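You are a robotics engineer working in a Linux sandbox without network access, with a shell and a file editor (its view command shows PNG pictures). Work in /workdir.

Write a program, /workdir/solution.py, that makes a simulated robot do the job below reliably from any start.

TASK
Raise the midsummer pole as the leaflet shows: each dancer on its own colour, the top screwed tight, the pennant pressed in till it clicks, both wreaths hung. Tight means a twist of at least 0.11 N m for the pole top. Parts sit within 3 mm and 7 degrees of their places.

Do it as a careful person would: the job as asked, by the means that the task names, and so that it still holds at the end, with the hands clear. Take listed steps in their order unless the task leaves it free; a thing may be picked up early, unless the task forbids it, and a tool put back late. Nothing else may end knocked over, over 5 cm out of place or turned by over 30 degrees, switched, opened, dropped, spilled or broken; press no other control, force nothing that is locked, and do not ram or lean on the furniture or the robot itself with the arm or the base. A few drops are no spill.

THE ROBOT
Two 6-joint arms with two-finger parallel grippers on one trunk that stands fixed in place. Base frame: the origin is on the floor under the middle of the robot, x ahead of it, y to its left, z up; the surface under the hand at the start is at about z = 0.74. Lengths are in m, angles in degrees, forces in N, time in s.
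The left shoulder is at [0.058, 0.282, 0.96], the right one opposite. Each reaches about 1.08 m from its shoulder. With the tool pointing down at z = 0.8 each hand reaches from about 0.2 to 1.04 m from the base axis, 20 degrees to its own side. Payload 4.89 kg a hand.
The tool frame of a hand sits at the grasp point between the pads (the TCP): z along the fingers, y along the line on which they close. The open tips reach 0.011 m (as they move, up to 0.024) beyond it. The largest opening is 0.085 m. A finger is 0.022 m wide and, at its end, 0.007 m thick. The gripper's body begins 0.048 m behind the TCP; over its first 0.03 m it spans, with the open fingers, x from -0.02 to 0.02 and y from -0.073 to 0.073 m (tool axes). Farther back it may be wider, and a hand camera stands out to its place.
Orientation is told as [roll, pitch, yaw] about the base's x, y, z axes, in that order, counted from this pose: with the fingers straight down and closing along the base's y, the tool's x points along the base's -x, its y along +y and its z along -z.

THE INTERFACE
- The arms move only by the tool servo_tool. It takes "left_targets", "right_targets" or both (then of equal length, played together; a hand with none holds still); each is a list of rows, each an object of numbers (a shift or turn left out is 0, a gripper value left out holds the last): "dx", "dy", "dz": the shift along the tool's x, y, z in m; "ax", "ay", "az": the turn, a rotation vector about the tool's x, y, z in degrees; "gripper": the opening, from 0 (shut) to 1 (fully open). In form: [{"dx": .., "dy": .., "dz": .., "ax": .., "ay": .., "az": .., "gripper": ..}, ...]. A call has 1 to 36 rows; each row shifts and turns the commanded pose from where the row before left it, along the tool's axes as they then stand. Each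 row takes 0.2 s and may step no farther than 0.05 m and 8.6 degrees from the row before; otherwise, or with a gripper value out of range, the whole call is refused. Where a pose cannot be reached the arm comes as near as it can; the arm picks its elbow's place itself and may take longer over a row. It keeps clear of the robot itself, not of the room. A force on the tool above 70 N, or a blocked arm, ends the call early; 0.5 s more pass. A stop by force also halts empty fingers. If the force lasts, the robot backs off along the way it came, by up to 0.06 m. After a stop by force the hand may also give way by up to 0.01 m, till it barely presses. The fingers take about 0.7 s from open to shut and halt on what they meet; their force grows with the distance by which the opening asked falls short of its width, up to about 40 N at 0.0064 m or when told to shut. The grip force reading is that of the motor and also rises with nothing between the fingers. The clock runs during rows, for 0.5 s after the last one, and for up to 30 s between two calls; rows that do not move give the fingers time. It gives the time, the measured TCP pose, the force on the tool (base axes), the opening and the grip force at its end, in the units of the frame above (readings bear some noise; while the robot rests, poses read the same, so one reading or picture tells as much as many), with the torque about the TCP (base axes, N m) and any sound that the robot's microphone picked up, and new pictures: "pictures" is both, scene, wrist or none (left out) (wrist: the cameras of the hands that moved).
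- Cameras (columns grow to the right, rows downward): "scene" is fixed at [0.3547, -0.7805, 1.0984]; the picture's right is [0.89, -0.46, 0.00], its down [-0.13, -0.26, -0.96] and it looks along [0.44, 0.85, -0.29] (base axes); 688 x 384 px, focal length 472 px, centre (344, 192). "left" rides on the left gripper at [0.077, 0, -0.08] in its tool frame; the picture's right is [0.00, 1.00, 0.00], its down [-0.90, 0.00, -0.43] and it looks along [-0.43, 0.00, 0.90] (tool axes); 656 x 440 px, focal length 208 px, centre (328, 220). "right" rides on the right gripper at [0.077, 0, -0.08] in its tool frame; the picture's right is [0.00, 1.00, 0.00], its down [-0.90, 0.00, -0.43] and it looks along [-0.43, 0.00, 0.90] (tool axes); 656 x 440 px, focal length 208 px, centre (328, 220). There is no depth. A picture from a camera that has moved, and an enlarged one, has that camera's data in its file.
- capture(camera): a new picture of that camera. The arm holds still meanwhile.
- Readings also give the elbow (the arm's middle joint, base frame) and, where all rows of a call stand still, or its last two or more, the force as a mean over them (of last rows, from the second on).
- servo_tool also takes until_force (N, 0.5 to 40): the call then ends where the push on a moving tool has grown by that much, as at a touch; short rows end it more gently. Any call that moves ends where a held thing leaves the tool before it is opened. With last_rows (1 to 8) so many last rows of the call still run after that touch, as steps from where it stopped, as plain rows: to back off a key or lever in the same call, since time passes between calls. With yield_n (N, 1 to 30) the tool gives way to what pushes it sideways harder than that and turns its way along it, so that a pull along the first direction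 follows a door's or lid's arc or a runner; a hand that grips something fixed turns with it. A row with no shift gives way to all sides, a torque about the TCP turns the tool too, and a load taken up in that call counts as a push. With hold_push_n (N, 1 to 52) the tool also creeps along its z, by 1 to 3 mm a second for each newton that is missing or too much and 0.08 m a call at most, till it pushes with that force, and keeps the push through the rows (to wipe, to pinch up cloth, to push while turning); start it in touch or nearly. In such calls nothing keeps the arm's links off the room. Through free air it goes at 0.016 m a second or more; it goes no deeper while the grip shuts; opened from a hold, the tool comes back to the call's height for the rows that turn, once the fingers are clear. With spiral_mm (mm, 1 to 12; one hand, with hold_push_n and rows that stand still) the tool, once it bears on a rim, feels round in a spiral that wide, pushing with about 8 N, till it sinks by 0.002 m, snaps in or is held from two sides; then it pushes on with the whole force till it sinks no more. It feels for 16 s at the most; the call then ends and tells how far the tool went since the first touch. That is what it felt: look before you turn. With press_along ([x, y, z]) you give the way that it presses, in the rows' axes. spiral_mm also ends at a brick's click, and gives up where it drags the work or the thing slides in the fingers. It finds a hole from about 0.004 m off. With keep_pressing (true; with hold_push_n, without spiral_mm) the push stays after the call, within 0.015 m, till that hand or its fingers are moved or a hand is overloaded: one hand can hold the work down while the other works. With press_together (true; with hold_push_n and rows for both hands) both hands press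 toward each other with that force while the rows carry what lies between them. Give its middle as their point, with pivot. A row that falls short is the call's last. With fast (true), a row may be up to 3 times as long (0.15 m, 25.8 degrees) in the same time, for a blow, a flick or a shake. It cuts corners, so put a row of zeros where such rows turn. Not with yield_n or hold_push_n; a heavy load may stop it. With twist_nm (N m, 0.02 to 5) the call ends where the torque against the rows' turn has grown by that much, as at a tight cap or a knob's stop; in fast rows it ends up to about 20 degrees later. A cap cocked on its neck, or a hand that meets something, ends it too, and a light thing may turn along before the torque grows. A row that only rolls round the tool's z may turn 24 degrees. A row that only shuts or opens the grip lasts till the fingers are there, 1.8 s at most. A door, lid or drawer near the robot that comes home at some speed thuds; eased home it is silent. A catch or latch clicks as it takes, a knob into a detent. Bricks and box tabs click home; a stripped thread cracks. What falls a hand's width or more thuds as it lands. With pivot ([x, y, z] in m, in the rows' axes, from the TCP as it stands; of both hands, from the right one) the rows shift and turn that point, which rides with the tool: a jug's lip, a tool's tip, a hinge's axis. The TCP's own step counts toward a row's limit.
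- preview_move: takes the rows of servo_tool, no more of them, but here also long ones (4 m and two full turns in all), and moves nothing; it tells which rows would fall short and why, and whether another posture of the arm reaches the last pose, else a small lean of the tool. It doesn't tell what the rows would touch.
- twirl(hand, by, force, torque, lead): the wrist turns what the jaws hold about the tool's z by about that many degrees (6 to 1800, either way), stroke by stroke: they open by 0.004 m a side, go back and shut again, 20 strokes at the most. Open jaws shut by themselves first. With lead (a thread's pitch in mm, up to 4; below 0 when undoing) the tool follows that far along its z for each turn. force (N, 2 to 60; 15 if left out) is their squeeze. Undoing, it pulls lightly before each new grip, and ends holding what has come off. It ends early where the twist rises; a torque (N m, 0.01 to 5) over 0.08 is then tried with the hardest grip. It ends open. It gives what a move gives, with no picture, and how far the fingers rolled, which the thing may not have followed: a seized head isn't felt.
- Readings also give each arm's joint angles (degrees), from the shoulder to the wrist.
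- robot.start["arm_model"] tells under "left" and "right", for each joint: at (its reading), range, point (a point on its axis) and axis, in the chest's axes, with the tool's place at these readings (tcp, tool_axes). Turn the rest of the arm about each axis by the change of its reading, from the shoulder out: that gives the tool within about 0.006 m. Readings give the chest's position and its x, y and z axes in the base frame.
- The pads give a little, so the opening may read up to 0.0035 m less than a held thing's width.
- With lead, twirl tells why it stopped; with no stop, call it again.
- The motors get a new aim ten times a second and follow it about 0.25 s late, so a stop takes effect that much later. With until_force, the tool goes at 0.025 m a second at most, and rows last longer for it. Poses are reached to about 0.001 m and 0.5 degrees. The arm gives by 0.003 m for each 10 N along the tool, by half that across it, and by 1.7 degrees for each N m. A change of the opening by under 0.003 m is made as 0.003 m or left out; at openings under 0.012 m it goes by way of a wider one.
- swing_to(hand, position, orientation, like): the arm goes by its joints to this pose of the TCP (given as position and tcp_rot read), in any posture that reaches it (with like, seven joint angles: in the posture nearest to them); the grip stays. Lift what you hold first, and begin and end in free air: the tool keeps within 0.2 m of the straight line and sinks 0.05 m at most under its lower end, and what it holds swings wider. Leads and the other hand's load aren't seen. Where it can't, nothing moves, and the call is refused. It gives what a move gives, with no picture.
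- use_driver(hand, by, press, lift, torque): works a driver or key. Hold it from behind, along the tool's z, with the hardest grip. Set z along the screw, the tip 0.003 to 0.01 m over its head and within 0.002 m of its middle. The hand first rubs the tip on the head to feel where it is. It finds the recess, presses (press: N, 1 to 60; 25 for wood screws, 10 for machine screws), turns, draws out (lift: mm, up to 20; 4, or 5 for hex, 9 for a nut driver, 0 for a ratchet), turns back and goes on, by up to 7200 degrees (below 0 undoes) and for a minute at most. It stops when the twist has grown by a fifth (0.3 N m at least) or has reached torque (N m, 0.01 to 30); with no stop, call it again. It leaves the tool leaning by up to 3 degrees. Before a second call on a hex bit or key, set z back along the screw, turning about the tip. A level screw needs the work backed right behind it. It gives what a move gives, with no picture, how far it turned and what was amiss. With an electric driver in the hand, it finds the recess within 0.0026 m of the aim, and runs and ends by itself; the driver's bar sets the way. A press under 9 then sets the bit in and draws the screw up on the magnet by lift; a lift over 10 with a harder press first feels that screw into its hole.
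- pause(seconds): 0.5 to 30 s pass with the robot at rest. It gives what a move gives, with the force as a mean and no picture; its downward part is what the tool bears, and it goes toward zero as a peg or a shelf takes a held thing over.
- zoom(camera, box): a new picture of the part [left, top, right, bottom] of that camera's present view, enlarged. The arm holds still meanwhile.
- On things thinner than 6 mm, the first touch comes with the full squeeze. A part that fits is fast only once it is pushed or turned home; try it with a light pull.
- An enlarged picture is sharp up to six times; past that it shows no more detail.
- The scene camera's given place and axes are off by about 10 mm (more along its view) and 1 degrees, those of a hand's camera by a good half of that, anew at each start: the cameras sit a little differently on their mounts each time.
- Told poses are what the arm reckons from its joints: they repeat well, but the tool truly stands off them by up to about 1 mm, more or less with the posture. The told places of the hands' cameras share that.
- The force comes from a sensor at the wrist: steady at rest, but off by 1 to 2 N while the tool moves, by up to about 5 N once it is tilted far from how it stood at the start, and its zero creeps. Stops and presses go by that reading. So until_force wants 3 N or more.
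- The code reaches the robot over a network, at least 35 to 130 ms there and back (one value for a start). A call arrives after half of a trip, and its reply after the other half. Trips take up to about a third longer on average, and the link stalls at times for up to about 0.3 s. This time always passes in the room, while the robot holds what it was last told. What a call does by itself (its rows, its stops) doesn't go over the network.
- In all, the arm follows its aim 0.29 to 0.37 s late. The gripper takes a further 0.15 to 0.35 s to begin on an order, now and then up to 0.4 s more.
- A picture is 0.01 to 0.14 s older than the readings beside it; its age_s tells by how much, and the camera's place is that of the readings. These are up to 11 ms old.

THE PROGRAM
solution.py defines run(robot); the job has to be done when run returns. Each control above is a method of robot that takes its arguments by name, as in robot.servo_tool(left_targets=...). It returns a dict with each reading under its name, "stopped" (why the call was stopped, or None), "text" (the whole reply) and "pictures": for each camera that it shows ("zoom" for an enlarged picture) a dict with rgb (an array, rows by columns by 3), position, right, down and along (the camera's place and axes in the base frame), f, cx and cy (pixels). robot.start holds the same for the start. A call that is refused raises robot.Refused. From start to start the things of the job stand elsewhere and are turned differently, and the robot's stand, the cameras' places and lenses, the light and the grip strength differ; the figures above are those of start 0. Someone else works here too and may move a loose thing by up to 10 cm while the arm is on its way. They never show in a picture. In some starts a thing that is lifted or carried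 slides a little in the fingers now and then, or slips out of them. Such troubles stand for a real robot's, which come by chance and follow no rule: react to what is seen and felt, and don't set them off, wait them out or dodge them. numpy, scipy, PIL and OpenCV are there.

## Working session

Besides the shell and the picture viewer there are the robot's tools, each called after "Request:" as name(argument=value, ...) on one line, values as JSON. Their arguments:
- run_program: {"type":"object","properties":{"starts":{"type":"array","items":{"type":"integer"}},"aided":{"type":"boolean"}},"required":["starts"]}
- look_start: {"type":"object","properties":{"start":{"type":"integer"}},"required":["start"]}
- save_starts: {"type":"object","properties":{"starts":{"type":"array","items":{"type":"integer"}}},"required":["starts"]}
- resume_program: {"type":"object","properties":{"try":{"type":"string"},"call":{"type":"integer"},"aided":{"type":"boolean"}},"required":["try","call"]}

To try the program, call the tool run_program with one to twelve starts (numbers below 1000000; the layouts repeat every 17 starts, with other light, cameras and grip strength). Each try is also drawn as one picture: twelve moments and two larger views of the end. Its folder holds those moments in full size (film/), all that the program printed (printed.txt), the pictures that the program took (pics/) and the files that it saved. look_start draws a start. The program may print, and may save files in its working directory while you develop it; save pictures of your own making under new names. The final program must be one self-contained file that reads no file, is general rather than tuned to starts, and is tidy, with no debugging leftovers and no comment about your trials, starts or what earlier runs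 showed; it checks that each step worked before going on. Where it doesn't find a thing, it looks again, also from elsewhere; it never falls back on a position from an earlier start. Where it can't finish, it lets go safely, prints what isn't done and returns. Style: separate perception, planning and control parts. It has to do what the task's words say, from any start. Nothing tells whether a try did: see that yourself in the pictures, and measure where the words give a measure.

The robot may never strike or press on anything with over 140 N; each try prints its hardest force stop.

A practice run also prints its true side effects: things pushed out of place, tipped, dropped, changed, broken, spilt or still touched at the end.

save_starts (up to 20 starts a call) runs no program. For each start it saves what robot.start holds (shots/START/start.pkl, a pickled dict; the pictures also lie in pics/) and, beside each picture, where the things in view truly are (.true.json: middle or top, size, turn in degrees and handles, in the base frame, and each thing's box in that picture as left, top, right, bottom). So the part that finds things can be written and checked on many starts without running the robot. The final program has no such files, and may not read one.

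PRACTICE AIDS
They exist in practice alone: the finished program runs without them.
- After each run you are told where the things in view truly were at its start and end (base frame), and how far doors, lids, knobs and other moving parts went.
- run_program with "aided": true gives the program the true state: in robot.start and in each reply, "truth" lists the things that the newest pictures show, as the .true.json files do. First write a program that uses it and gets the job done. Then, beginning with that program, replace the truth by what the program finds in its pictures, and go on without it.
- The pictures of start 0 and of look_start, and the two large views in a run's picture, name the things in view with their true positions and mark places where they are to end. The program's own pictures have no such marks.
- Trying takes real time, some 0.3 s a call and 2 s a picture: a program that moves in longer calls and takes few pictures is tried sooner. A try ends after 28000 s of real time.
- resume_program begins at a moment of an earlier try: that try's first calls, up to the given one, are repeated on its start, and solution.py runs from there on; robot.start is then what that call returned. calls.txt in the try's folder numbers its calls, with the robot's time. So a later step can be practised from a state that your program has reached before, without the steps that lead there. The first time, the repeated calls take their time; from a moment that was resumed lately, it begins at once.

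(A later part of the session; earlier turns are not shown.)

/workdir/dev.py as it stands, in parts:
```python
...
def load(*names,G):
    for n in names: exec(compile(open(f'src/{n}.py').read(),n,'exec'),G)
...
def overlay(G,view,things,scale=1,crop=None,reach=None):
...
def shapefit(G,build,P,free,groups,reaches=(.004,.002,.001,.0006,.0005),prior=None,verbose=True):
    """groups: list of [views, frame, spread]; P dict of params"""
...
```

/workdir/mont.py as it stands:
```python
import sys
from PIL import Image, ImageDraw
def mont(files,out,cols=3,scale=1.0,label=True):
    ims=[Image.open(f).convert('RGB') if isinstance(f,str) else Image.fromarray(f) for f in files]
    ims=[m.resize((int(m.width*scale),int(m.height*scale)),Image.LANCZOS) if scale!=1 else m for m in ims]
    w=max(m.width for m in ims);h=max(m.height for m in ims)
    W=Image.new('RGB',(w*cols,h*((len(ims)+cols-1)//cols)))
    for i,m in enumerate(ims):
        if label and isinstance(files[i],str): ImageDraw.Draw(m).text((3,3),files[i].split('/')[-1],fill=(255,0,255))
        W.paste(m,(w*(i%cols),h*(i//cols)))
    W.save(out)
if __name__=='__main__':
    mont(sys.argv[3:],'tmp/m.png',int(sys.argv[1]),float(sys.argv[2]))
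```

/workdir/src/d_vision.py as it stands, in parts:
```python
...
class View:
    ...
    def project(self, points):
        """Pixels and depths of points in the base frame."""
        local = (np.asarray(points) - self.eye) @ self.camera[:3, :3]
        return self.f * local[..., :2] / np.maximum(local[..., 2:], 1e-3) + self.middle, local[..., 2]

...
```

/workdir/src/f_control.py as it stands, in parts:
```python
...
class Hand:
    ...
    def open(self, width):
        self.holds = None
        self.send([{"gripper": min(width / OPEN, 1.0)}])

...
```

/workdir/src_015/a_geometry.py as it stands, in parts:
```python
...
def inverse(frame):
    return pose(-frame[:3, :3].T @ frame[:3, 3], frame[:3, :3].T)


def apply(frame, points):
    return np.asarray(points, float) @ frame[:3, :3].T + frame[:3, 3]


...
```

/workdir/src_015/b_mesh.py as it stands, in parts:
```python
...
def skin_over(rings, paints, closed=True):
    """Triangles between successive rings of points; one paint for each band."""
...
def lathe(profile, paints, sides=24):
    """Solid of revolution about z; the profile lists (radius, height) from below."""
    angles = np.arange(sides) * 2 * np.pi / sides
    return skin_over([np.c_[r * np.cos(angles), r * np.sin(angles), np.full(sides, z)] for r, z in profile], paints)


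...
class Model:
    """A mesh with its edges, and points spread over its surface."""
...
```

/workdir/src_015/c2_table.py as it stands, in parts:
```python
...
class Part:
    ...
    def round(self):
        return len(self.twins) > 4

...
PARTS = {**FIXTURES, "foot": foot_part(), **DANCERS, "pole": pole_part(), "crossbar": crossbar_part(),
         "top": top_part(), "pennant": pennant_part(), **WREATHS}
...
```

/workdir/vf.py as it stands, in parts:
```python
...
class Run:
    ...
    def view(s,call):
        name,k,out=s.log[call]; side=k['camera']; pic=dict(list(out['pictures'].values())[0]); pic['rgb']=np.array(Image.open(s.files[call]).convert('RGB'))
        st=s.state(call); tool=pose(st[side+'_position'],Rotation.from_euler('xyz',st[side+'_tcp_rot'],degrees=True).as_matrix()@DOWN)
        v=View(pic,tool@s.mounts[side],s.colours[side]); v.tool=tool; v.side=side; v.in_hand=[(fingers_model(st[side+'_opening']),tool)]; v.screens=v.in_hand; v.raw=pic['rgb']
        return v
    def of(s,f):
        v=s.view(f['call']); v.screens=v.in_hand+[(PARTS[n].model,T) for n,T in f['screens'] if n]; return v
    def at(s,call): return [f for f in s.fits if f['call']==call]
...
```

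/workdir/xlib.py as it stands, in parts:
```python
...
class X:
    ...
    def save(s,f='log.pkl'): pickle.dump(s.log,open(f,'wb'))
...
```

```bash
cd /workdir; cat src/d_vision.py | sed -n 1,260p
```

```text
# =============================================================================
# PERCEPTION: pictures, colours, and the fitting of models to pictures
# =============================================================================
# Each paint as (log red/green, log blue/green, log brightness) against the table top, and its spread.
SHADES = np.array([
    [(-0.34, -0.33, -0.62), (0.14, 0.17, 0.55)],    # green
    [(-0.40, -0.29, -0.88), (0.19, 0.20, 0.55)],    # leaf
    [(0.08, -0.15, -0.12), (0.07, 0.12, 0.35)],     # wood
    [(0.18, -0.66, -0.50), (0.16, 0.38, 0.55)],     # brass
    [(-0.20, -0.20, -1.80), (0.35, 0.35, 0.65)],    # dark
    [(0.15, -0.09, -0.08), (0.09, 0.13, 0.35)],     # skin
    [(1.00, -0.03, -0.78), (0.32, 0.25, 0.45)],     # red
    [(-0.44, 0.58, -0.72), (0.27, 0.22, 0.45)],     # blue
    [(0.16, -1.00, -0.32), (0.12, 0.38, 0.38)],     # yellow
    [(0.29, 0.70, -0.68), (0.18, 0.24, 0.45)],      # purple
    [(-0.02, 0.06, 0.03), (0.06, 0.08, 0.34)],      # white
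    [(0.32, -0.30, -0.65), (0.14, 0.20, 0.45)],     # brown
    [(-0.10, 0.17, -1.26), (0.16, 0.22, 0.55)],     # slate
    [(0.00, 0.00, -9.00), (0.10, 0.10, 0.10)],      # hidden
])


def shade_of(rgb):
    """Colours that are already divided by the table's colour, as shades."""
    logs = np.log(np.maximum(rgb, 0) + 0.04)
    bright = np.log(np.maximum(rgb.mean(axis=-1), 0) + 0.04)
    return np.stack([logs[..., 0] - logs[..., 1], logs[..., 2] - logs[..., 1], bright], axis=-1)


def likeness(shade, paint, gloom=0.0):
    """From 0 to 1: how well a shade goes with a paint (an index, or an array of them) that may lie in gloom."""
    miss = shade - SHADES[paint, 0]
    miss[..., 2] -= np.clip(miss[..., 2], -gloom, 0)
    return np.exp(-0.5 * np.maximum(((miss / SHADES[paint, 1]) ** 2).sum(axis=-1) - 2.0, 0))


def tint_of(rgb):
    """How a colour stands out from the table top and its shadows; strong colours are toned down."""
    tint = shade_of(rgb)
    tint[..., 2] = 0.35 * np.minimum(tint[..., 2] + 0.25, 0)
    return tint / np.sqrt(np.linalg.norm(tint, axis=-1, keepdims=True) + 0.15)


def paint_colours(paints):
    """The colours of paints against the table top; -1 is the table itself."""
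    shade = np.where(np.asarray(paints)[..., None] < 0, 0.0, SHADES[paints, 0])
    rgb = np.exp(shade[..., [0, 2, 1]] * [1, 0, 1])
    return np.maximum(rgb / rgb.mean(axis=-1, keepdims=True) * np.exp(shade[..., 2:]) - 0.04, 0)


def exposure(rgb):
    """How bright the table top comes out in a picture that is divided by its usual colour."""
    shade = shade_of(rgb[::6, ::6])
    plain = (np.abs(shade[..., 0]) < 0.08) & (np.abs(shade[..., 1]) < 0.1) & (shade[..., 2] > -0.7)
    return float(np.clip(np.exp(np.median(shade[plain][:, 2])), 0.7, 1.4)) if plain.mean() > 0.1 else 1.0


class View:
    """A picture with the pose of the camera that took it."""

    def __init__(self, picture, camera, table_colour):
        self.rgb = np.asarray(picture["rgb"], np.float32)[..., :3] / np.asarray(table_colour, np.float32)
        self.rgb /= exposure(self.rgb)
        self.f = picture["f"]
        self.middle = np.array([picture["cx"], picture["cy"]])
        self.size = np.array(self.rgb.shape[1::-1])
        self.camera = camera
        self.side, self.tool = None, None       # the hand that bears the camera, and its pose
        self.in_hand = []           # (model, pose) of its fingers and of what they hold
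        self.screens = []           # (model, pose) of all things that may hide what is sought
        self.gloom = 0.0            # how much darker than in the open what is sought may be (log)
        self.blurred, self.tints, self.explained = {}, None, 0

    @property
    def eye(self):
        return self.camera[:3, 3]

    def project(self, points):
        """Pixels and depths of points in the base frame."""
        local = (np.asarray(points) - self.eye) @ self.camera[:3, :3]
        return self.f * local[..., :2] / np.maximum(local[..., 2:], 1e-3) + self.middle, local[..., 2]

    def rays(self, pixels):
        flat = (np.asarray(pixels, float) - self.middle) / self.f
        return np.concatenate([flat, np.ones_like(flat[..., :1])], axis=-1) @ self.camera[:3, :3].T

    def on_level(self, pixels, height):
        """Where the rays through pixels meet a level plane."""
        rays = self.rays(pixels)
        return self.eye + rays * ((height - self.eye[2]) / np.minimum(rays[..., 2:], -1e-3))

    def within(self, pixels, margin=1.0):
        return ((pixels > margin) & (pixels < self.size - margin)).all(axis=-1)

    def colours(self, pixels, blur=0.0):
        blur = round(blur * 2) / 2
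        if blur not in self.blurred:
            self.blurred[blur] = cv2.GaussianBlur(self.rgb, (0, 0), blur) if blur else self.rgb
        image = self.blurred[blur]
        spot = np.clip(pixels - 0.5, 0, self.size - 1.001)
        col, row = spot[..., 0].astype(int), spot[..., 1].astype(int)
        u, v = (spot[..., 0] - col)[..., None], (spot[..., 1] - row)[..., None]
        return ((image[row, col] * (1 - u) + image[row, col + 1] * u) * (1 - v)
                + (image[row + 1, col] * (1 - u) + image[row + 1, col + 1] * u) * v)


def cast(view, things, pixels):
    """Depth and paint of the nearest of the posed models at each pixel (inf and -1 where there is none)."""
    depths, paints = np.full(len(pixels), np.inf), np.full(len(pixels), -1)
    for model, frame in things:
        spots, depth = view.project(apply(frame, model.points))
        if not len(pixels) or (spots.min(axis=0) > pixels.max(axis=0)).any() or (spots.max(axis=0) < pixels.min(axis=0)).any():
            continue
        facing = ((apply(inverse(frame), view.eye) - model.middles) * model.normals).sum(axis=1) > 0
        shown = np.flatnonzero(facing & (depth[model.faces] > 0.004).all(axis=1))
        corners = spots[model.faces[shown]]
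        low, high = corners.min(axis=1), corners.max(axis=1)
        u, v = pixels[:, :1], pixels[:, 1:]
        pixel, face = np.nonzero((u >= low[:, 0]) & (u <= high[:, 0]) & (v >= low[:, 1]) & (v <= high[:, 1]))
        to = corners[face] - pixels[pixel, None]
        ahead, behind = np.roll(to, -1, axis=1), np.roll(to, 1, axis=1)
        shares = ahead[..., 0] * behind[..., 1] - ahead[..., 1] * behind[..., 0]
        total = shares.sum(axis=1, keepdims=True)
        shares = shares / np.where(np.abs(total) < 1e-9, np.nan, total)
        hit = (shares >= -1e-6).all(axis=1)
        pixel, face = pixel[hit], shown[face[hit]]
        found = 1 / (shares[hit] / depth[model.faces[face]]).sum(axis=1)
        nearer = np.flatnonzero(found < depths[pixel])
        nearer = nearer[np.argsort(-found[nearer])]
        depths[pixel[nearer]], paints[pixel[nearer]] = found[nearer], model.paints[face[nearer]]
    return depths, paints


def outline(view, model, frame, count=260):
    """Visible points on the model's outlines and colour borders.

    Gives the points (model frame), their pixels, the outward normals there and the paints within and without."""
    facing = ((apply(inverse(frame), view.eye) - model.middles) * model.normals).sum(axis=1) > 0
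    one, other = model.edge_faces.T
    border = facing[one] & facing[other] & ((model.paints[one] != model.paints[other]) | (one == other))
    edges = np.flatnonzero((facing[one] != facing[other]) | border)
    ends = model.points[model.edges[edges]]
    spots, _ = view.project(apply(frame, ends))
    along = spots[:, 1] - spots[:, 0]
    lengths = np.linalg.norm(along, axis=1) * view.within(spots, -0.5 * view.size.max()).any(axis=1) + 1e-9
    count = int(np.clip(lengths.sum() / 2, 1, count))
    marks = (np.arange(count) + 0.5) / count * lengths.sum()
    which = np.searchsorted(np.cumsum(lengths), marks)
    share = 1 - (np.cumsum(lengths)[which] - marks) / lengths[which]
    points = ends[which, 0] + share[:, None] * (ends[which, 1] - ends[which, 0])
    pixels, depths = view.project(apply(frame, points))
    normals = along[which, ::-1] * [1, -1] / lengths[which, None]
    step = 0.00035 * view.f / np.maximum(depths, 0.01)[:, None] * normals
    hits, paints = cast(view, [(model, frame)], np.vstack([pixels - step, pixels + step]))
    hits, paints = hits.reshape(2, -1), paints.reshape(2, -1)
    flip = np.abs(hits[1] - depths) < np.abs(hits[0] - depths)
    normals[flip] *= -1
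    inner, outer = np.where(flip, paints[::-1], paints)
    good = (inner != outer) & (inner >= 0) & (hits.min(axis=0) > depths - 0.004) & view.within(pixels, 3)
    good &= (inner != PAINT["hidden"]) & (outer != PAINT["hidden"]) & (depths > 0.02)
    if view.screens:
        around = np.vstack([pixels + 0.0015 * view.f / np.maximum(depths, 0.01)[:, None] * way
                            for way in ((1, 0), (-1, 0), (0, 1), (0, -1))])
        good &= cast(view, view.screens, around)[0].reshape(4, -1).min(axis=0) > depths + 0.004
    return points[good], pixels[good], normals[good], inner[good], outer[good]


def find_edges(view, pixels, normals, inner, outer, reach):
    """Seeks, along each normal, the step between the two paints. Gives offsets (px) and their merits."""
    stride = max(0.5, reach / 12)
    side = 5 if stride < 0.75 else 3
    count = int(np.ceil(reach / stride)) + side
    offsets = np.arange(-count, count + 1) * stride
    spots = pixels[:, None] + offsets[None, :, None] * normals[:, None]
    tangents = (normals[:, ::-1] * [1, -1])[:, None] * max(1.0, stride)
    profile = sum(view.colours(spots + way * tangents, 0.5 * stride if stride > 1 else 0) for way in (-1, 0, 1)) / 3
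    windows = np.lib.stride_tricks.sliding_window_view(profile, 2 * side + 1, axis=1)
    before, after = windows[..., :side // 2 + 1].mean(axis=-1), windows[..., -(side // 2 + 1):].mean(axis=-1)
    shade_in, shade_out = shade_of(before), shade_of(after)
    contrast = np.linalg.norm((shade_in - shade_out) * [2.5, 2.5, 1.0], axis=-1)
    across = unit_rows(before - after)
    slope = ((windows[..., side - 1] - windows[..., side + 1]) * across).sum(axis=-1)
    merit = likeness(shade_in, inner[:, None], view.gloom) * (1.3 - likeness(shade_out, inner[:, None], view.gloom))
    merit *= np.where(outer[:, None] < 0, 1.0, likeness(shade_out, outer[:, None], view.gloom))
    merit *= contrast / (contrast + 0.35) * view.within(spots[:, side:-side])
    centres = offsets[side:-side]
    sharp = np.sqrt(np.clip(slope / np.maximum(np.linalg.norm(before - after, axis=-1), 0.08), 0, 1))
    best = np.argmax(merit * sharp * np.exp(-0.5 * (centres / reach) ** 2), axis=1)
    rows = np.arange(len(best))
    fall = -np.diff(np.einsum("nck,nc->nk", windows[rows, best], across[rows, best]), axis=1)
    fall = np.maximum(fall - 0.3 * fall.max(axis=1, keepdims=True), 0) + 1e-9
    fine = (fall * (np.arange(2 * side) - side + 0.5)).sum(axis=1) / fall.sum(axis=1) * stride
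    return centres[best] + fine, merit[rows, best]


def unit_rows(vectors):
    return vectors / np.maximum(np.linalg.norm(vectors, axis=-1, keepdims=True), 1e-9)


def match(view, model, frame, reach):
    """Model points, the edge pixels found for them within reach (m), normals and merits."""
    points, pixels, normals, inner, outer = outline(view, model, frame)
    if not len(points):
        return points, pixels, normals, np.zeros(0)
    scale = view.f / max(view.project(apply(frame, points))[1].mean(), 0.02)
    offsets, merits = find_edges(view, pixels, normals, inner, outer, max(1.5, reach * scale))
    return points, pixels + offsets[:, None] * normals, normals, np.where(merits > 0.08, merits, 0)


class Fit:
    """A model's pose, the share of its outline that was found in place, and how much the pictures resemble it."""

    def __init__(self, frame, support, score):
        self.frame, self.support, self.score = frame, support, score


def fit(views, model, frame, spread, reaches=(0.006, 0.003, 0.0015, 0.0008, 0.0005), axes=np.eye(3), pivot=None,
        spin=0.0):
    """Fits the model's pose to the views.

    spread says how far the pose may be off: three shifts (m) and three turns (degrees) along axes, about pivot.
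    spin is a further turn about the model's own z."""
    pivot = apply(frame, model.centre) if pivot is None else pivot
    spread = np.maximum(np.r_[spread[:3], np.radians(spread[3:]), np.radians(spin)], 1e-7)
    change, now, support = np.zeros(7), frame, 0.0
    for reach in reaches:
        matches = [(view, *match(view, model, now, reach)) for view in views]
        if sum(np.count_nonzero(found[-1]) for found in matches) < 8:
            return Fit(now, 0.0, 0.0)
        for _ in range(4):
            slopes, misses, merits, slack = [], [], [], []
            for view, points, edges, normals, merit in matches:
                world = apply(now, points)
                pixels, depths = view.project(world)
                pull = np.c_[normals, -(normals * (pixels - view.middle)).sum(axis=1) / view.f] @ view.camera[:3, :3].T
                slopes.append(np.c_[pull @ axes, np.cross(world - pivot - axes @ change[:3], pull) @ axes,
                                    np.cross(world - now[:3, 3], pull) @ now[:3, 2]])
                misses.append(((edges - pixels) * normals).sum(axis=1) * depths / view.f)
                merits.append(merit)
                slack.append(np.maximum(0.4 * reach, 0.5 * depths / view.f))
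            slopes, misses, merits, slack = map(np.concatenate, (slopes, misses, merits, slack))
            weights = merits / (1 + (misses / slack) ** 2) ** 2 / (2 * slack) ** 2
            normal = slopes.T @ (slopes * weights[:, None]) + np.diag(spread ** -2)
            change += np.linalg.solve(normal, slopes.T @ (weights * misses) - change / spread ** 2)
            now = shifted(turned(frame, turn(np.degrees(axes @ change[3:6])), pivot), axes @ change[:3])
            now = now @ pose(rot=turn(Z, np.degrees(change[6])))
        support = np.mean((merits > 0) & (np.abs(misses) < np.maximum(1.6 * slack, 0.0004)))
    return Fit(now, float(support), resemblance(views, model, now))


def resemblance(views, model, frame):
    """Up to 1: how well the model explains what stands out from the known things; nan if it is out of sight."""
    agree = total = seen = 0.0
    for view in views:
        pixels, depths = view.project(apply(frame, model.points))
        if depths.min() < 0.02:
            continue
        scale = view.f / depths.mean()
        low, high = np.clip([pixels.min(axis=0) - 0.005 * scale, pixels.max(axis=0) + 0.005 * scale], 0, view.size)
```

```bash
cd /workdir; cat src/d_vision.py | sed -n 260,400p; cat dev.py
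```

```text
        low, high = np.clip([pixels.min(axis=0) - 0.005 * scale, pixels.max(axis=0) + 0.005 * scale], 0, view.size)
        step = max(0.001 * scale, 1.0, np.sqrt(np.prod(high - low) / 4000))
        grid = np.stack(np.meshgrid(*(np.arange(a, b, step) for a, b in zip(low, high))), axis=-1)
        if min(grid.shape[:2]) < 4:
            continue
        depth, paint, other_depth, other_paint = (out.reshape(grid.shape[:2]) for things in ([(model, frame)], view.screens)
                                                  for out in cast(view, things, grid.reshape(-1, 2)))
        shows = depth < other_depth + 0.001
        shows &= np.isfinite(depth)
        both = np.where(shows, paint, other_paint)
        margin = np.ones((2 * int(0.003 * scale / step + 1) + 1,) * 2)
        used = (cv2.dilate(shows.astype(np.uint8), margin) > 0) & (shows | ~np.isfinite(depth))
        used &= cv2.dilate((both == PAINT["hidden"]).astype(np.uint8), np.ones((3, 3))) == 0
        drawn, known = (tint_of(cv2.GaussianBlur(paint_colours(paints), (0, 0), max(0.7, 1.2 / step)))
                        for paints in (both, np.where(shows & (other_paint == PAINT["hidden"]), -1, other_paint)))
        drawn, shown = (drawn - known)[used], (tint_of(view.colours(grid, min(0.6 * step, 4))) - known)[used]
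        area = (step / scale) ** 2
        agree += 2 * area * (drawn * shown).sum()
        total += area * (drawn ** 2 + shown ** 2).sum()
        seen = max(seen, area * (used & shows).sum())
    return agree / total if seen > 0.04 * model.areas.sum() else np.nan


def blank_known(view):
    """Works out the view's tints, and blanks them where they are those of the known things."""
    if view.tints is None:
        view.tints = tint_of(cv2.GaussianBlur(view.rgb, (0, 0), 0.7))
    for model, frame in view.screens[view.explained:]:
        pixels = view.project(apply(frame, model.points))[0]
        low, high = np.clip([pixels.min(axis=0) - 3, pixels.max(axis=0) + 3], 0, view.size).astype(int)
        if (high - low).min() > 3:
            grid = np.stack(np.meshgrid(*(np.arange(a, b, 2) + 1.0 for a, b in zip(low, high))), axis=-1)
            paints = np.concatenate([cast(view, [(model, frame)], part)[1] for part in
                                     np.array_split(grid.reshape(-1, 2), grid.size // 8000 + 1)]).reshape(grid.shape[:2])
            tints = view.tints[low[1]:high[1], low[0]:high[0]]
            for paint in np.unique(paints[paints >= 0]):
                where = cv2.dilate(np.kron(paints == paint, np.ones((2, 2))).astype(np.uint8), np.ones((5, 5))) > 0
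                alike = tints @ unit(tint_of(paint_colours(paint))) > 0.8 * np.linalg.norm(tints, axis=-1)
                tints[where[:len(tints), :tints.shape[1]] & (alike | (paint == PAINT["hidden"]))] = 0
    view.explained = len(view.screens)


def probes(model, rest, count):
    """A few spots of each paint of a resting model, and some just off its surface: points, normals, paints."""
    points, normals = apply(rest, model.spots), model.normals[model.spot_faces] @ rest[:3, :3].T
    paints = model.paints[model.spot_faces]
    usable = (normals[:, 2] > -0.4) & (paints != PAINT["hidden"])
    weights = np.cumsum(usable / np.sqrt(np.bincount(paints)[paints]))
    on = np.searchsorted(weights, (np.arange(count) + 0.5) / count * weights[-1])
    beside = points + 0.004 * normals
    off = np.flatnonzero(usable & (normals[:, 2] < 0.7) & (cKDTree(points).query(beside)[0] > 0.0035))
    off = off[np.linspace(0, len(off) - 1, min(count // 2, len(off))).astype(int)]
    return np.r_[points[on], beside[off]], normals[np.r_[on, off]], np.r_[paints[on], np.full(len(off), -1)]


def agreement(view, points, normals, paints, places, yaws):
    """A quick resemblance, from probes alone, for many places and yaws at once."""
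    turns = Rotation.from_euler("z", yaws[:, None], degrees=True).as_matrix()
    pixels = view.project(places[:, None] + points @ turns.transpose(0, 2, 1))[0]
    facing = np.einsum("nk,nkd->nd", unit_rows(view.eye - places - points.mean(axis=0) * Z), turns) @ normals.T
    weights = np.maximum(np.where(paints < 0, 1.5 - 3 * np.abs(facing), facing), 0)
    col, row = np.moveaxis(np.clip(pixels, 0, view.size - 1).astype(int), -1, 0)
    shown, drawn = view.tints[row, col] * view.within(pixels)[..., None], tint_of(paint_colours(paints))
    agree = np.einsum("nk,nkd,kd->n", weights, shown, drawn)
    return 2 * agree / (np.einsum("nk,nkd,nkd->n", weights, shown, shown) + weights @ (drawn ** 2).sum(axis=1) + 1e-6)


def best_by_cell(places, scores, cell, each, count):
    """Indices of the best scores, with only so many from each cell of the table."""
    cells = np.round(places[:, :2] / cell) @ [1, 1e4]
    order = np.lexsort((-scores, cells))
    order = order[np.arange(len(order)) - np.searchsorted(cells[order], cells[order]) < each]
    return order[np.argsort(-scores[order])[:count]]


def proposals(view, model, rest, key, allowed, grain):
    """Poses, with their quick scores, that put a spot of the key paint on a pixel of about that colour."""
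    keyed = np.flatnonzero(model.paints[model.spot_faces] == PAINT[key])
    points = apply(rest, model.spots[keyed])
    anchor = points[np.argmax(model.normals[model.spot_faces[keyed]] @ rest[2, :3] + 20 * points[:, 2])]
    sought = tint_of(paint_colours(PAINT[key]))
    along = view.tints @ unit(sought)
    like = (along > 0.45 * norm(sought)) & (along > 0.85 * np.linalg.norm(view.tints, axis=-1))
    ground = view.on_level(np.argwhere(like)[:, ::-1] + 0.5, anchor[2])
    ground = ground[np.unique(np.round(ground[:, :2] / grain) @ [1, 1e4], return_index=True)[1]]
    ground = ground[allowed(ground)]
    if not len(ground):
        return []
    steps = int(np.clip(1.2 * np.pi * np.linalg.norm(apply(rest, model.points)[:, :2], axis=1).max() / grain, 8, 90))
    circle = np.arange(steps) * 360 / steps
    places = (ground[:, None] - np.array([turn(Z, yaw) @ anchor for yaw in circle])).reshape(-1, 3)
    yaws = np.tile(circle, len(ground))
    for count, each, keep in ((20, 60, 2500), (160, 2, 40)):
        probed = probes(model, rest, count)
        scores = np.concatenate([agreement(view, *probed, places[at:at + 5000], yaws[at:at + 5000])
                                 for at in range(0, len(places), 5000)])
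        best = best_by_cell(places, scores, 5 * grain, each, keep)
        places, yaws, scores = places[best], yaws[best], scores[best]
    return [(score, pose(place, turn(Z, yaw)) @ rest) for score, place, yaw in zip(scores, places, yaws)]


def distinct(model, entries, spacing, count):
    """The best of the (score, pose) entries, leaving out those that are close to a better one."""
    kept, marks = [], np.zeros((0, 8, 3))
    for score, frame in sorted(entries, key=lambda entry: -entry[0]):
        mark = apply(frame, model.spots[::len(model.spots) // 8][:8])
        if len(kept) < count and (np.linalg.norm(marks - mark, axis=-1).max(axis=-1) > spacing).all():
            kept.append((score, frame))
            marks = np.vstack([marks, mark[None]])
    return kept


def search(views, model, rests, key, allowed, grain=0.003):
    """The likeliest poses, best first, of a model that rests in one of the given ways and may be turned at will."""
    for view in views:
        blank_known(view)
    entries = [entry for view, rest in itertools.product(views, rests)
               for entry in proposals(view, model, rest, key, allowed, grain)]
    entries = distinct(model, entries, grain, 400)
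    places = np.array([apply(frame, model.centre) for _, frame in entries]).reshape(-1, 3)
    chosen = best_by_cell(places, np.array([score for score, _ in entries]), 15 * grain, 4, 30)
    entries = [(np.nan_to_num(resemblance(views, model, entries[index][1])), entries[index][1]) for index in chosen]
    return distinct(model, entries, 4 * grain, 8)
import pickle,numpy as np,cv2
from PIL import Image
from mont import mont
np.set_printoptions(precision=2,suppress=True,linewidth=160)
def load(*names,G):
    for n in names: exec(compile(open(f'src/{n}.py').read(),n,'exec'),G)
def told(q):
    from scipy.spatial.transform import Rotation
    T=np.eye(4); T[:3,:3]=Rotation.from_matrix(np.array([q['right'],q['down'],q['along']]).T).as_matrix(); T[:3,3]=q['position']; return T
def overlay(G,view,things,scale=1,crop=None,reach=None):
    img=np.clip(view.rgb*np.array([190,178,155]),0,255).astype(np.uint8)
    img=cv2.resize(img,None,fx=scale,fy=scale,interpolation=cv2.INTER_CUBIC)
    allp=[]
    for m,T in things:
        pts,px,n,a,b=G['outline'](view,m,T,1500); allp.append(px)
        for u in px*scale: 
            if 0<=u[1]<img.shape[0] and 0<=u[0]<img.shape[1]: img[int(u[1]),int(u[0])]=(255,0,255)
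        if reach:
            _,e,_,me=G['match'](view,m,T,reach)
            for u in (e*scale)[me>0]: cv2.circle(img,(int(u[0]),int(u[1])),1,(0,255,255),-1)
    if crop:
        c=np.vstack(allp); 
        if len(c):
            c=(c.min(0)+c.max(0))/2*scale
            x0=int(np.clip(c[0]-crop[0]/2,0,max(0,img.shape[1]-crop[0]))); y0=int(np.clip(c[1]-crop[1]/2,0,max(0,img.shape[0]-crop[1]))); img=img[y0:y0+crop[1],x0:x0+crop[0]]
    return img
def shapefit(G,build,P,free,groups,reaches=(.004,.002,.001,.0006,.0005),prior=None,verbose=True):
    """groups: list of [views, frame, spread]; P dict of params"""
    P=dict(P); P0=dict(P)
    for reach in reaches:
        M=build(**P); D=[(build(**{**P,k:P[k]+0.01}).points-M.points)/0.01 for k in free]
        A=M.points[M.edges[:,0]];B=M.points[M.edges[:,1]]
        n=len(free)+6*len(groups); H=np.zeros((n,n)); g=np.zeros(n); allm=[]
        for gi,(views,T,spread) in enumerate(groups):
            piv=G['apply'](T,M.centre)
            for v in views:
                pts,e,nn,me=G['match'](v,M,T,reach)
                if not len(pts): continue
                d=B-A; t=np.clip(((pts[:,None]-A)*d).sum(-1)/np.maximum((d*d).sum(-1),1e-16),0,1)
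                k=np.linalg.norm(A+t[...,None]*d-pts[:,None],axis=-1).argmin(1); t=t[np.arange(len(k)),k][:,None]
                w=G['apply'](T,pts); px,dep=v.project(w)
                pull=np.c_[nn,-(nn*(px-v.middle)).sum(1)/v.f]@v.camera[:3,:3].T
                J=np.zeros((len(pts),n))
                for i,Dk in enumerate(D): J[:,i]=(((Dk[M.edges[k,0]]*(1-t)+Dk[M.edges[k,1]]*t)@T[:3,:3].T)*pull).sum(1)
                o=len(free)+6*gi; J[:,o:o+3]=pull; J[:,o+3:o+6]=np.cross(w-piv,pull)
                r=((e-px)*nn).sum(1)*dep/v.f; s=np.maximum(.5*reach,.5*dep/v.f)
                W=me/(1+(r/s)**2)**2/(2*s)**2; H+=J.T@(J*W[:,None]); g+=J.T@(W*r); allm.append(r[me>0])
            o=len(free)+6*gi
            H[o:o+6,o:o+6]+=np.diag(np.maximum(np.array(spread)*np.repeat([1,np.pi/180],3),1e-7)**-2.)
        H[:len(free),:len(free)]+=np.eye(len(free))/(prior or 2)**2
        x=np.linalg.solve(H,g)
        for i,k in enumerate(free): P[k]+=x[i]
        for gi,gr in enumerate(groups):
            c=x[len(free)+6*gi:][:6]; gr[1]=G['shifted'](G['turned'](gr[1],G['turn'](np.degrees(c[3:])),G['apply'](gr[1],M.centre)),c[:3])
    sd=np.sqrt(np.diag(np.linalg.inv(H)))
    if verbose: print(' '.join(f'{k}={P[k]:.2f}(±{sd[i]:.2f})' for i,k in enumerate(free)),'| med abs res mm',round(np.median(np.abs(np.concatenate(allm)))*1e3,3))
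    return P
```

```bash
cd /workdir; cat > t12.py <<'E'
from vf import *
ims=[]
for run,c in (('016_start0',1036),('016_start2',677),('016_start2',780),('016_start6',586),('016_start6',621)):
    R=Run(run); f=R.at(c-1)[-1]; v=R.view(c-1); v.gloom=2.0
    print(run,c,v.f, (inverse(v.tool)@f['frame'])[:3,3]*1e3)
    v.rgb=np.clip(v.rgb,0,9)**.5
    img=overlay(G,v,[(PARTS['pennant'].model,f['frame'])],2,None,None)
    px=v.project(apply(f['frame'],PARTS['pennant'].model.points))[0]*2
    x=int(px[:,0].mean()); ims.append(img[:, max(x-130,0):x+130])
Image.fromarray(np.hstack(ims)).save('tmp/m.png')
E
python3 t12.py
```

```text
016_start0 1036 566.4 [-0.28 -0.03 47.61]
016_start2 677 598.8 [-0.06  0.01 47.65]
016_start2 780 598.1 [ 0.32 -0.17 47.55]
016_start6 586 629.9 [-0.36 -0.08 48.06]
016_start6 621 626.1 [-0.07 -0.05 47.16]
```

View /workdir/tmp/m.png

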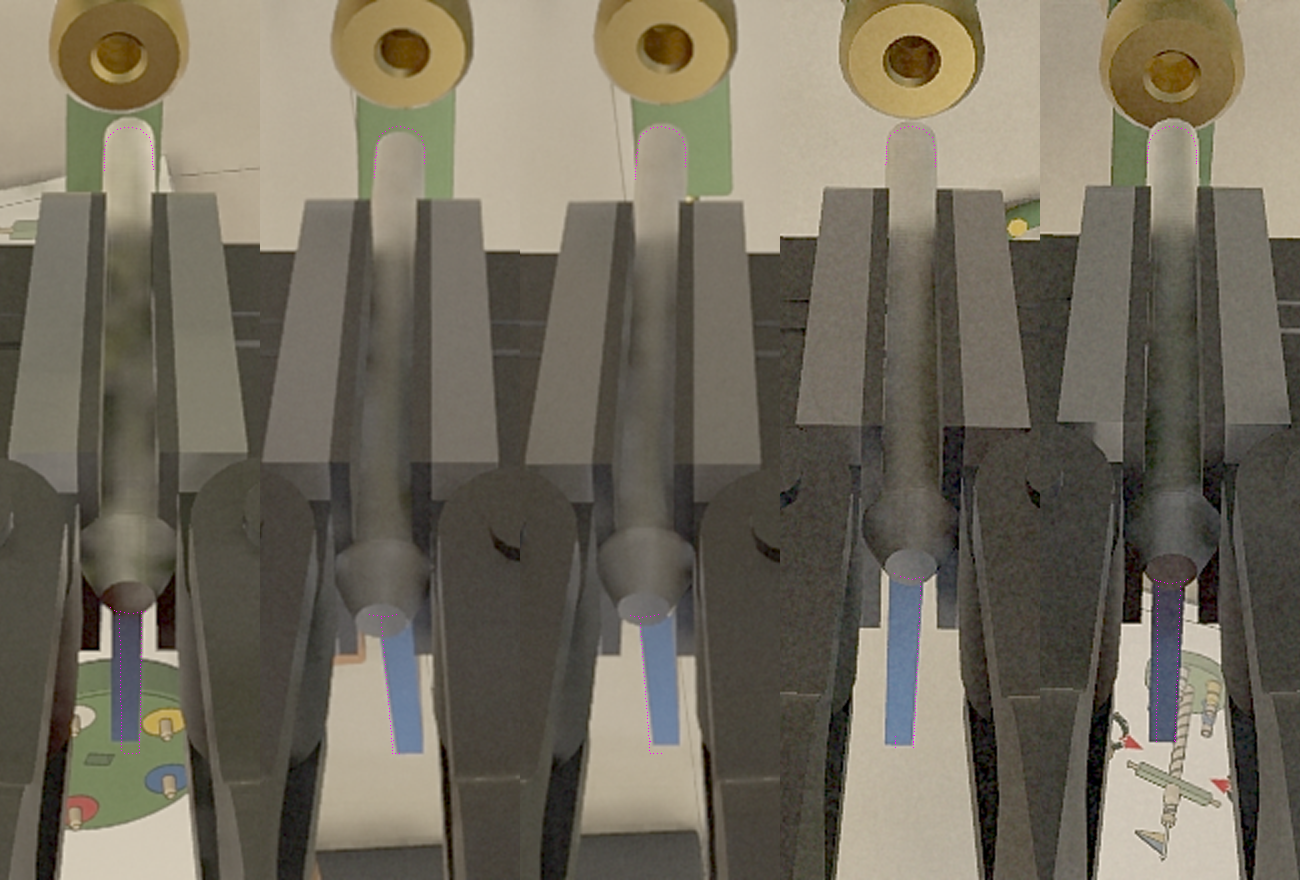

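```bash
cd /workdir; cat > t13.py <<'E'
from vf import *
from dev import shapefit
def build(th=1.5,ln=51,zt=42.3,hh=1.3,z0=28.5,z1=57,ch=0.8,r=3,kz=60.9,kr=4,top=64):
    def cloth(corners, paint):
        middle = np.mean(corners, axis=0)
        rings = [[(x, y, z) for x, z in ring] for ring, y in (([middle] * 4, th), (corners, th), (corners, -th), ([middle] * 4, -th))]
        return skin_over(rings, paint)
    return Model(lathe([(0, 0), (r-ch, 0),(r,ch), (r, 56.8), (kr, kz), (2.4, top), (0, top)], "white", 12),
                 cloth([(3, z0), (ln, zt-hh), (ln, zt), (3, zt)], "yellow"),
                 cloth([(3, zt), (ln, zt), (ln, zt+hh), (3, z1)], "blue"))
groups=[]; ims=[]
for run in ('016_start0','016_start2','016_start6'):
    R=Run(run)
    for f in R.fits:
        if f['name']=='pennant' and f.get('sup',0)>.55 and f['out'][2,3]<.75:
            v=R.of(f); v.gloom=.6; groups.append([[v],f['out'],(.002,.002,.0001,.2,.2,4)]); print(run,f['call'],f['out'][:3,3])
for run,c in (('016_start0',1036),('016_start2',677),('016_start2',780),('016_start6',586),('016_start6',621)):
    R=Run(run); f=R.at(c-1)[-1]; v=R.view(c-1); v.gloom=2.0
    groups.append([[v],f['frame'],(.0004,.0004,.0001,.3,.3,3)])
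P=dict(th=1.5,ln=51,zt=42.3,hh=1.3,z0=28.5,z1=57,ch=0.8,r=3,kz=60.9,kr=4,top=64)
P=shapefit(G,build,P,['th','ln','zt','hh','z0','z1','ch','r','kr'],groups,reaches=(.002,.001,.001,.0006,.0005))
M=build(**P)
for (v,),T,_ in groups[:3]+groups[-2:]:
    v.rgb=np.clip(v.rgb,0,9)**.6
    ims.append(overlay(G,v,[(M,T)],1.5,(420,620)))
Image.fromarray(np.hstack([i[:620,:420] for i in ims[:4]])).save('tmp/m.png')
E
python3 t13.py
```

```text
016_start0 1028 [ 0.81 -0.21  0.75]
016_start0 1113 [ 0.81 -0.21  0.75]
016_start0 1131 [ 0.81 -0.21  0.75]
016_start2 670 [ 0.81 -0.16  0.75]
016_start2 752 [ 0.81 -0.16  0.75]
016_start2 772 [ 0.81 -0.16  0.75]
016_start6 578 [ 0.81 -0.11  0.75]
016_start6 597 [ 0.81 -0.11  0.75]
016_start6 614 [ 0.81 -0.11  0.75]
th=1.52(±0.03) ln=50.66(±0.68) zt=43.24(±0.62) hh=-0.02(±0.18) z0=28.51(±2.00) z1=55.75(±1.12) ch=-0.17(±0.18) r=3.12(±0.05) kr=4.13(±0.15) | med abs res mm 0.032
```

View /workdir/tmp/m.png

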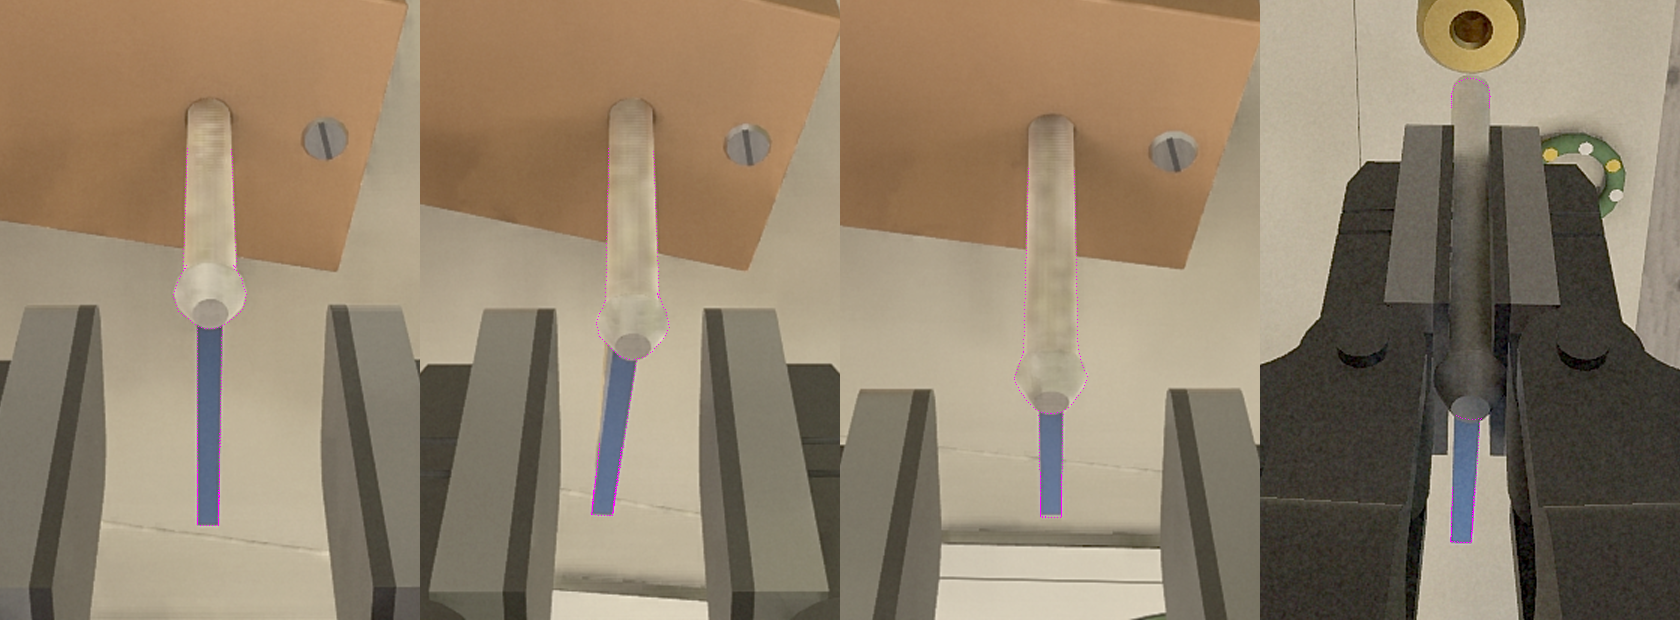

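```bash
cd /workdir; python3 - <<'E'
import pickle
L=pickle.load(open('runs/016_start0/log.pkl','rb'))['log']
for i in list(range(660,684))+list(range(712,722,2)):
    n,k,o=L[i]; r=k.get('left_targets')
    print(i,{a:b for a,b in k.items() if 'targets' not in a}, r and (len(r),round(sum(x.get('az',0) for x in r),1)), o.get('left_moment'),o.get('right_moment'),o.get('left_tcp_rot')[2],o['left_opening'])
L=pickle.load(open('runs/016_start6/log.pkl','rb'))['log']
for i in list(range(545,566)):
    n,k,o=L[i]; r=k.get('left_targets') or k.get('right_targets'); s='left' if 'left_targets' in k else 'right'
    if r: print(i,s,{a:b for a,b in k.items() if 'targets' not in a}, r and (len(r),round(sum(x.get('az',0) for x in r),1)), o.get('left_moment'),o.get('right_moment'),o.get(s+'_tcp_rot')[2],o[s+'_opening'])
E
```

```text
660 {} (2, 0.0) [0.03, -0.09, -0.06] [-0.05, -0.03, -0.12] 107.7 0.024
661 {'hold_push_n': 3, 'twist_nm': 0.06} (29, 285.8) [0.02, -0.01, -0.11] [-0.05, -0.09, -0.05] 106.8 0.024
662 {} (2, 0.0) [0.03, -0.07, -0.06] [-0.04, -0.06, -0.11] 107.1 0.024
663 {'hold_push_n': 3, 'twist_nm': 0.06} (29, 285.2) [0.06, -0.04, -0.11] [-0.04, -0.08, -0.07] 105.2 0.024
664 {} (2, 0.0) [0.01, -0.04, -0.07] [-0.03, -0.12, -0.16] 106.2 0.024
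665 {} (1, 0) [0.05, -0.05, 0.01] [-0.07, -0.09, -0.2] 106.2 0.0341
666 {} (2, -35.7) [0.04, -0.05, 0.02] [-0.04, -0.11, -0.19] 142.1 0.0341
667 {} (6, -0.0) [0.11, 0.02, 0.03] [-0.09, -0.06, -0.22] 142.1 0.0341
668 {} (2, 1.2) [0.12, 0.02, 0.03] [-0.02, -0.12, -0.2] 141.1 0.0341
669 {} (2, 0.2) [0.0, -0.1, 0.03] [-0.06, -0.05, -0.17] 140.7 0.0341
670 {} (2, -0.2) [-0.01, -0.05, 0.02] [-0.07, -0.09, -0.21] 140.7 0.0341
671 {} (2, -0.2) [0.13, -0.01, 0.02] [-0.08, -0.08, -0.25] 141.2 0.0341
672 {} (1, 0) [-0.12, 0.15, 0.0] [-0.18, -0.05, -0.2] 141.2 0.0252
673 {'hold_push_n': 3, 'twist_nm': 0.06} (32, 319.1) [0.03, 0.01, 0.0] [-0.04, -0.12, -0.14] 140.9 0.0252
674 {} (2, 0.0) [-0.02, 0.05, 0.04] [0.05, -0.24, -0.18] 141.1 0.0252
675 {'hold_push_n': 3, 'twist_nm': 0.06} (32, 319.0) [-0.03, -0.05, 0.14] [0.0, -0.06, -0.26] 140.6 0.0247
676 {} (2, 0.0) [-0.01, -0.01, 0.16] [-0.03, -0.07, -0.25] 141.2 0.0245
677 {} (3, 5.0) [0.06, -0.06, 0.15] [-0.02, -0.11, -0.29] 136.1 0.0245
678 {} (2, 0.0) [0.07, -0.02, 0.15] [-0.02, -0.09, -0.29] 136.1 0.0245
679 {} (3, 5.0) [0.01, -0.06, 0.2] [-0.01, -0.12, -0.28] 131.1 0.0245
680 {} (2, 0.0) [0.02, -0.02, 0.15] [-0.01, -0.12, -0.24] 131.0 0.0245
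681 {} (3, 5.0) [0.11, -0.08, 0.2] [0.09, -0.2, -0.3] 126.2 0.0245
682 {} (2, 0.0) [0.06, -0.02, 0.12] [0.11, -0.19, -0.2] 126.0 0.0245
683 {} (3, 5.0) [0.03, -0.04, 0.2] [0.03, -0.18, -0.33] 121.4 0.0245
712 {} (2, 0.0) [-0.06, -0.22, 0.18] [0.2, -0.81, -0.35] 51.3 0.0245
714 {} (2, 0.0) [0.11, -0.31, 0.23] [-0.12, -0.59, -0.34] 46.2 0.0245
716 {} (2, 0.0) [0.14, -0.33, 0.22] [-0.12, -0.62, -0.39] 41.5 0.0245
718 {} (1, 0) [0.03, -0.12, 0.02] [0.02, 0.0, -0.21] 41.7 0.0341
720 {} None [0.03, -0.04, 0.01] [-0.1, -0.09, -0.23] 40.8 0.0343
545 left {'hold_push_n': 3, 'twist_nm': 0.06} (29, 281.5) [0.08, 0.03, -0.22] [-0.3, 0.3, 0.23] 101.8 0.024
546 left {} (2, 0.0) [-0.03, -0.01, -0.19] [-0.28, 0.42, 0.19] 102.4 0.024
547 left {'hold_push_n': 3, 'twist_nm': 0.06} (29, 280.3) [0.01, -0.09, -0.19] [-0.34, 0.37, 0.19] 101.0 0.024
548 left {} (2, 0.0) [0.15, 0.08, -0.05] [-0.37, 0.27, 0.07] 101.4 0.024
549 left {} (1, 0) [0.03, -0.04, 0.0] [-0.32, 0.34, 0.0] 101.6 0.0344
550 left {} (2, -40.5) [-0.08, -0.13, -0.02] [-0.31, 0.32, -0.02] 142.0 0.0344
551 left {} (6, -0.0) [-0.08, 0.03, -0.01] [-0.28, 0.3, 0.0] 142.4 0.0344
552 left {} (2, 0.9) [-0.08, 0.04, -0.01] [-0.31, 0.33, -0.01] 141.4 0.0344
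553 left {} (2, -0.1) [0.03, 0.0, -0.01] [-0.3, 0.32, 0.0] 141.4 0.0344
554 left {} (2, -0.1) [0.03, -0.01, 0.0] [-0.3, 0.35, 0.02] 141.4 0.0344
555 left {} (2, -0.1) [0.06, -0.03, -0.01] [-0.31, 0.33, -0.01] 141.4 0.0344
556 left {} (1, 0) [0.01, -0.13, 0.04] [-0.35, 0.34, -0.11] 141.5 0.0248
557 left {'hold_push_n': 3, 'twist_nm': 0.06} (32, 319.2) [0.0, 0.07, 0.02] [-0.24, 0.19, -0.01] 141.3 0.0244
558 left {} (2, 0.0) [0.1, -0.26, 0.1] [-0.42, 0.53, -0.13] 141.4 0.0244
559 left {} (3, 5.0) [-0.07, -0.03, 0.38] [-0.32, 0.34, -0.3] 137.0 0.0244
560 left {} (2, 0.0) [0.08, 0.05, 0.17] [-0.41, 0.49, -0.11] 136.7 0.0244
561 left {} (3, 5.0) [0.04, -0.05, 0.32] [-0.28, 0.3, -0.22] 131.7 0.0244
562 left {} (2, 0.0) [0.07, 0.01, 0.25] [-0.31, 0.25, -0.19] 131.5 0.0244
563 left {} (1, 0) [0.04, -0.02, -0.02] [-0.3, 0.33, 0.02] 131.5 0.0344
564 left {} (1, 0) [0.01, -0.06, -0.01] [-0.29, 0.32, 0.04] 131.5 0.0344
565 left {} (11, 0.0) [-0.01, -0.07, -0.02] [-0.3, 0.31, 0.0] 131.5 0.0344
```

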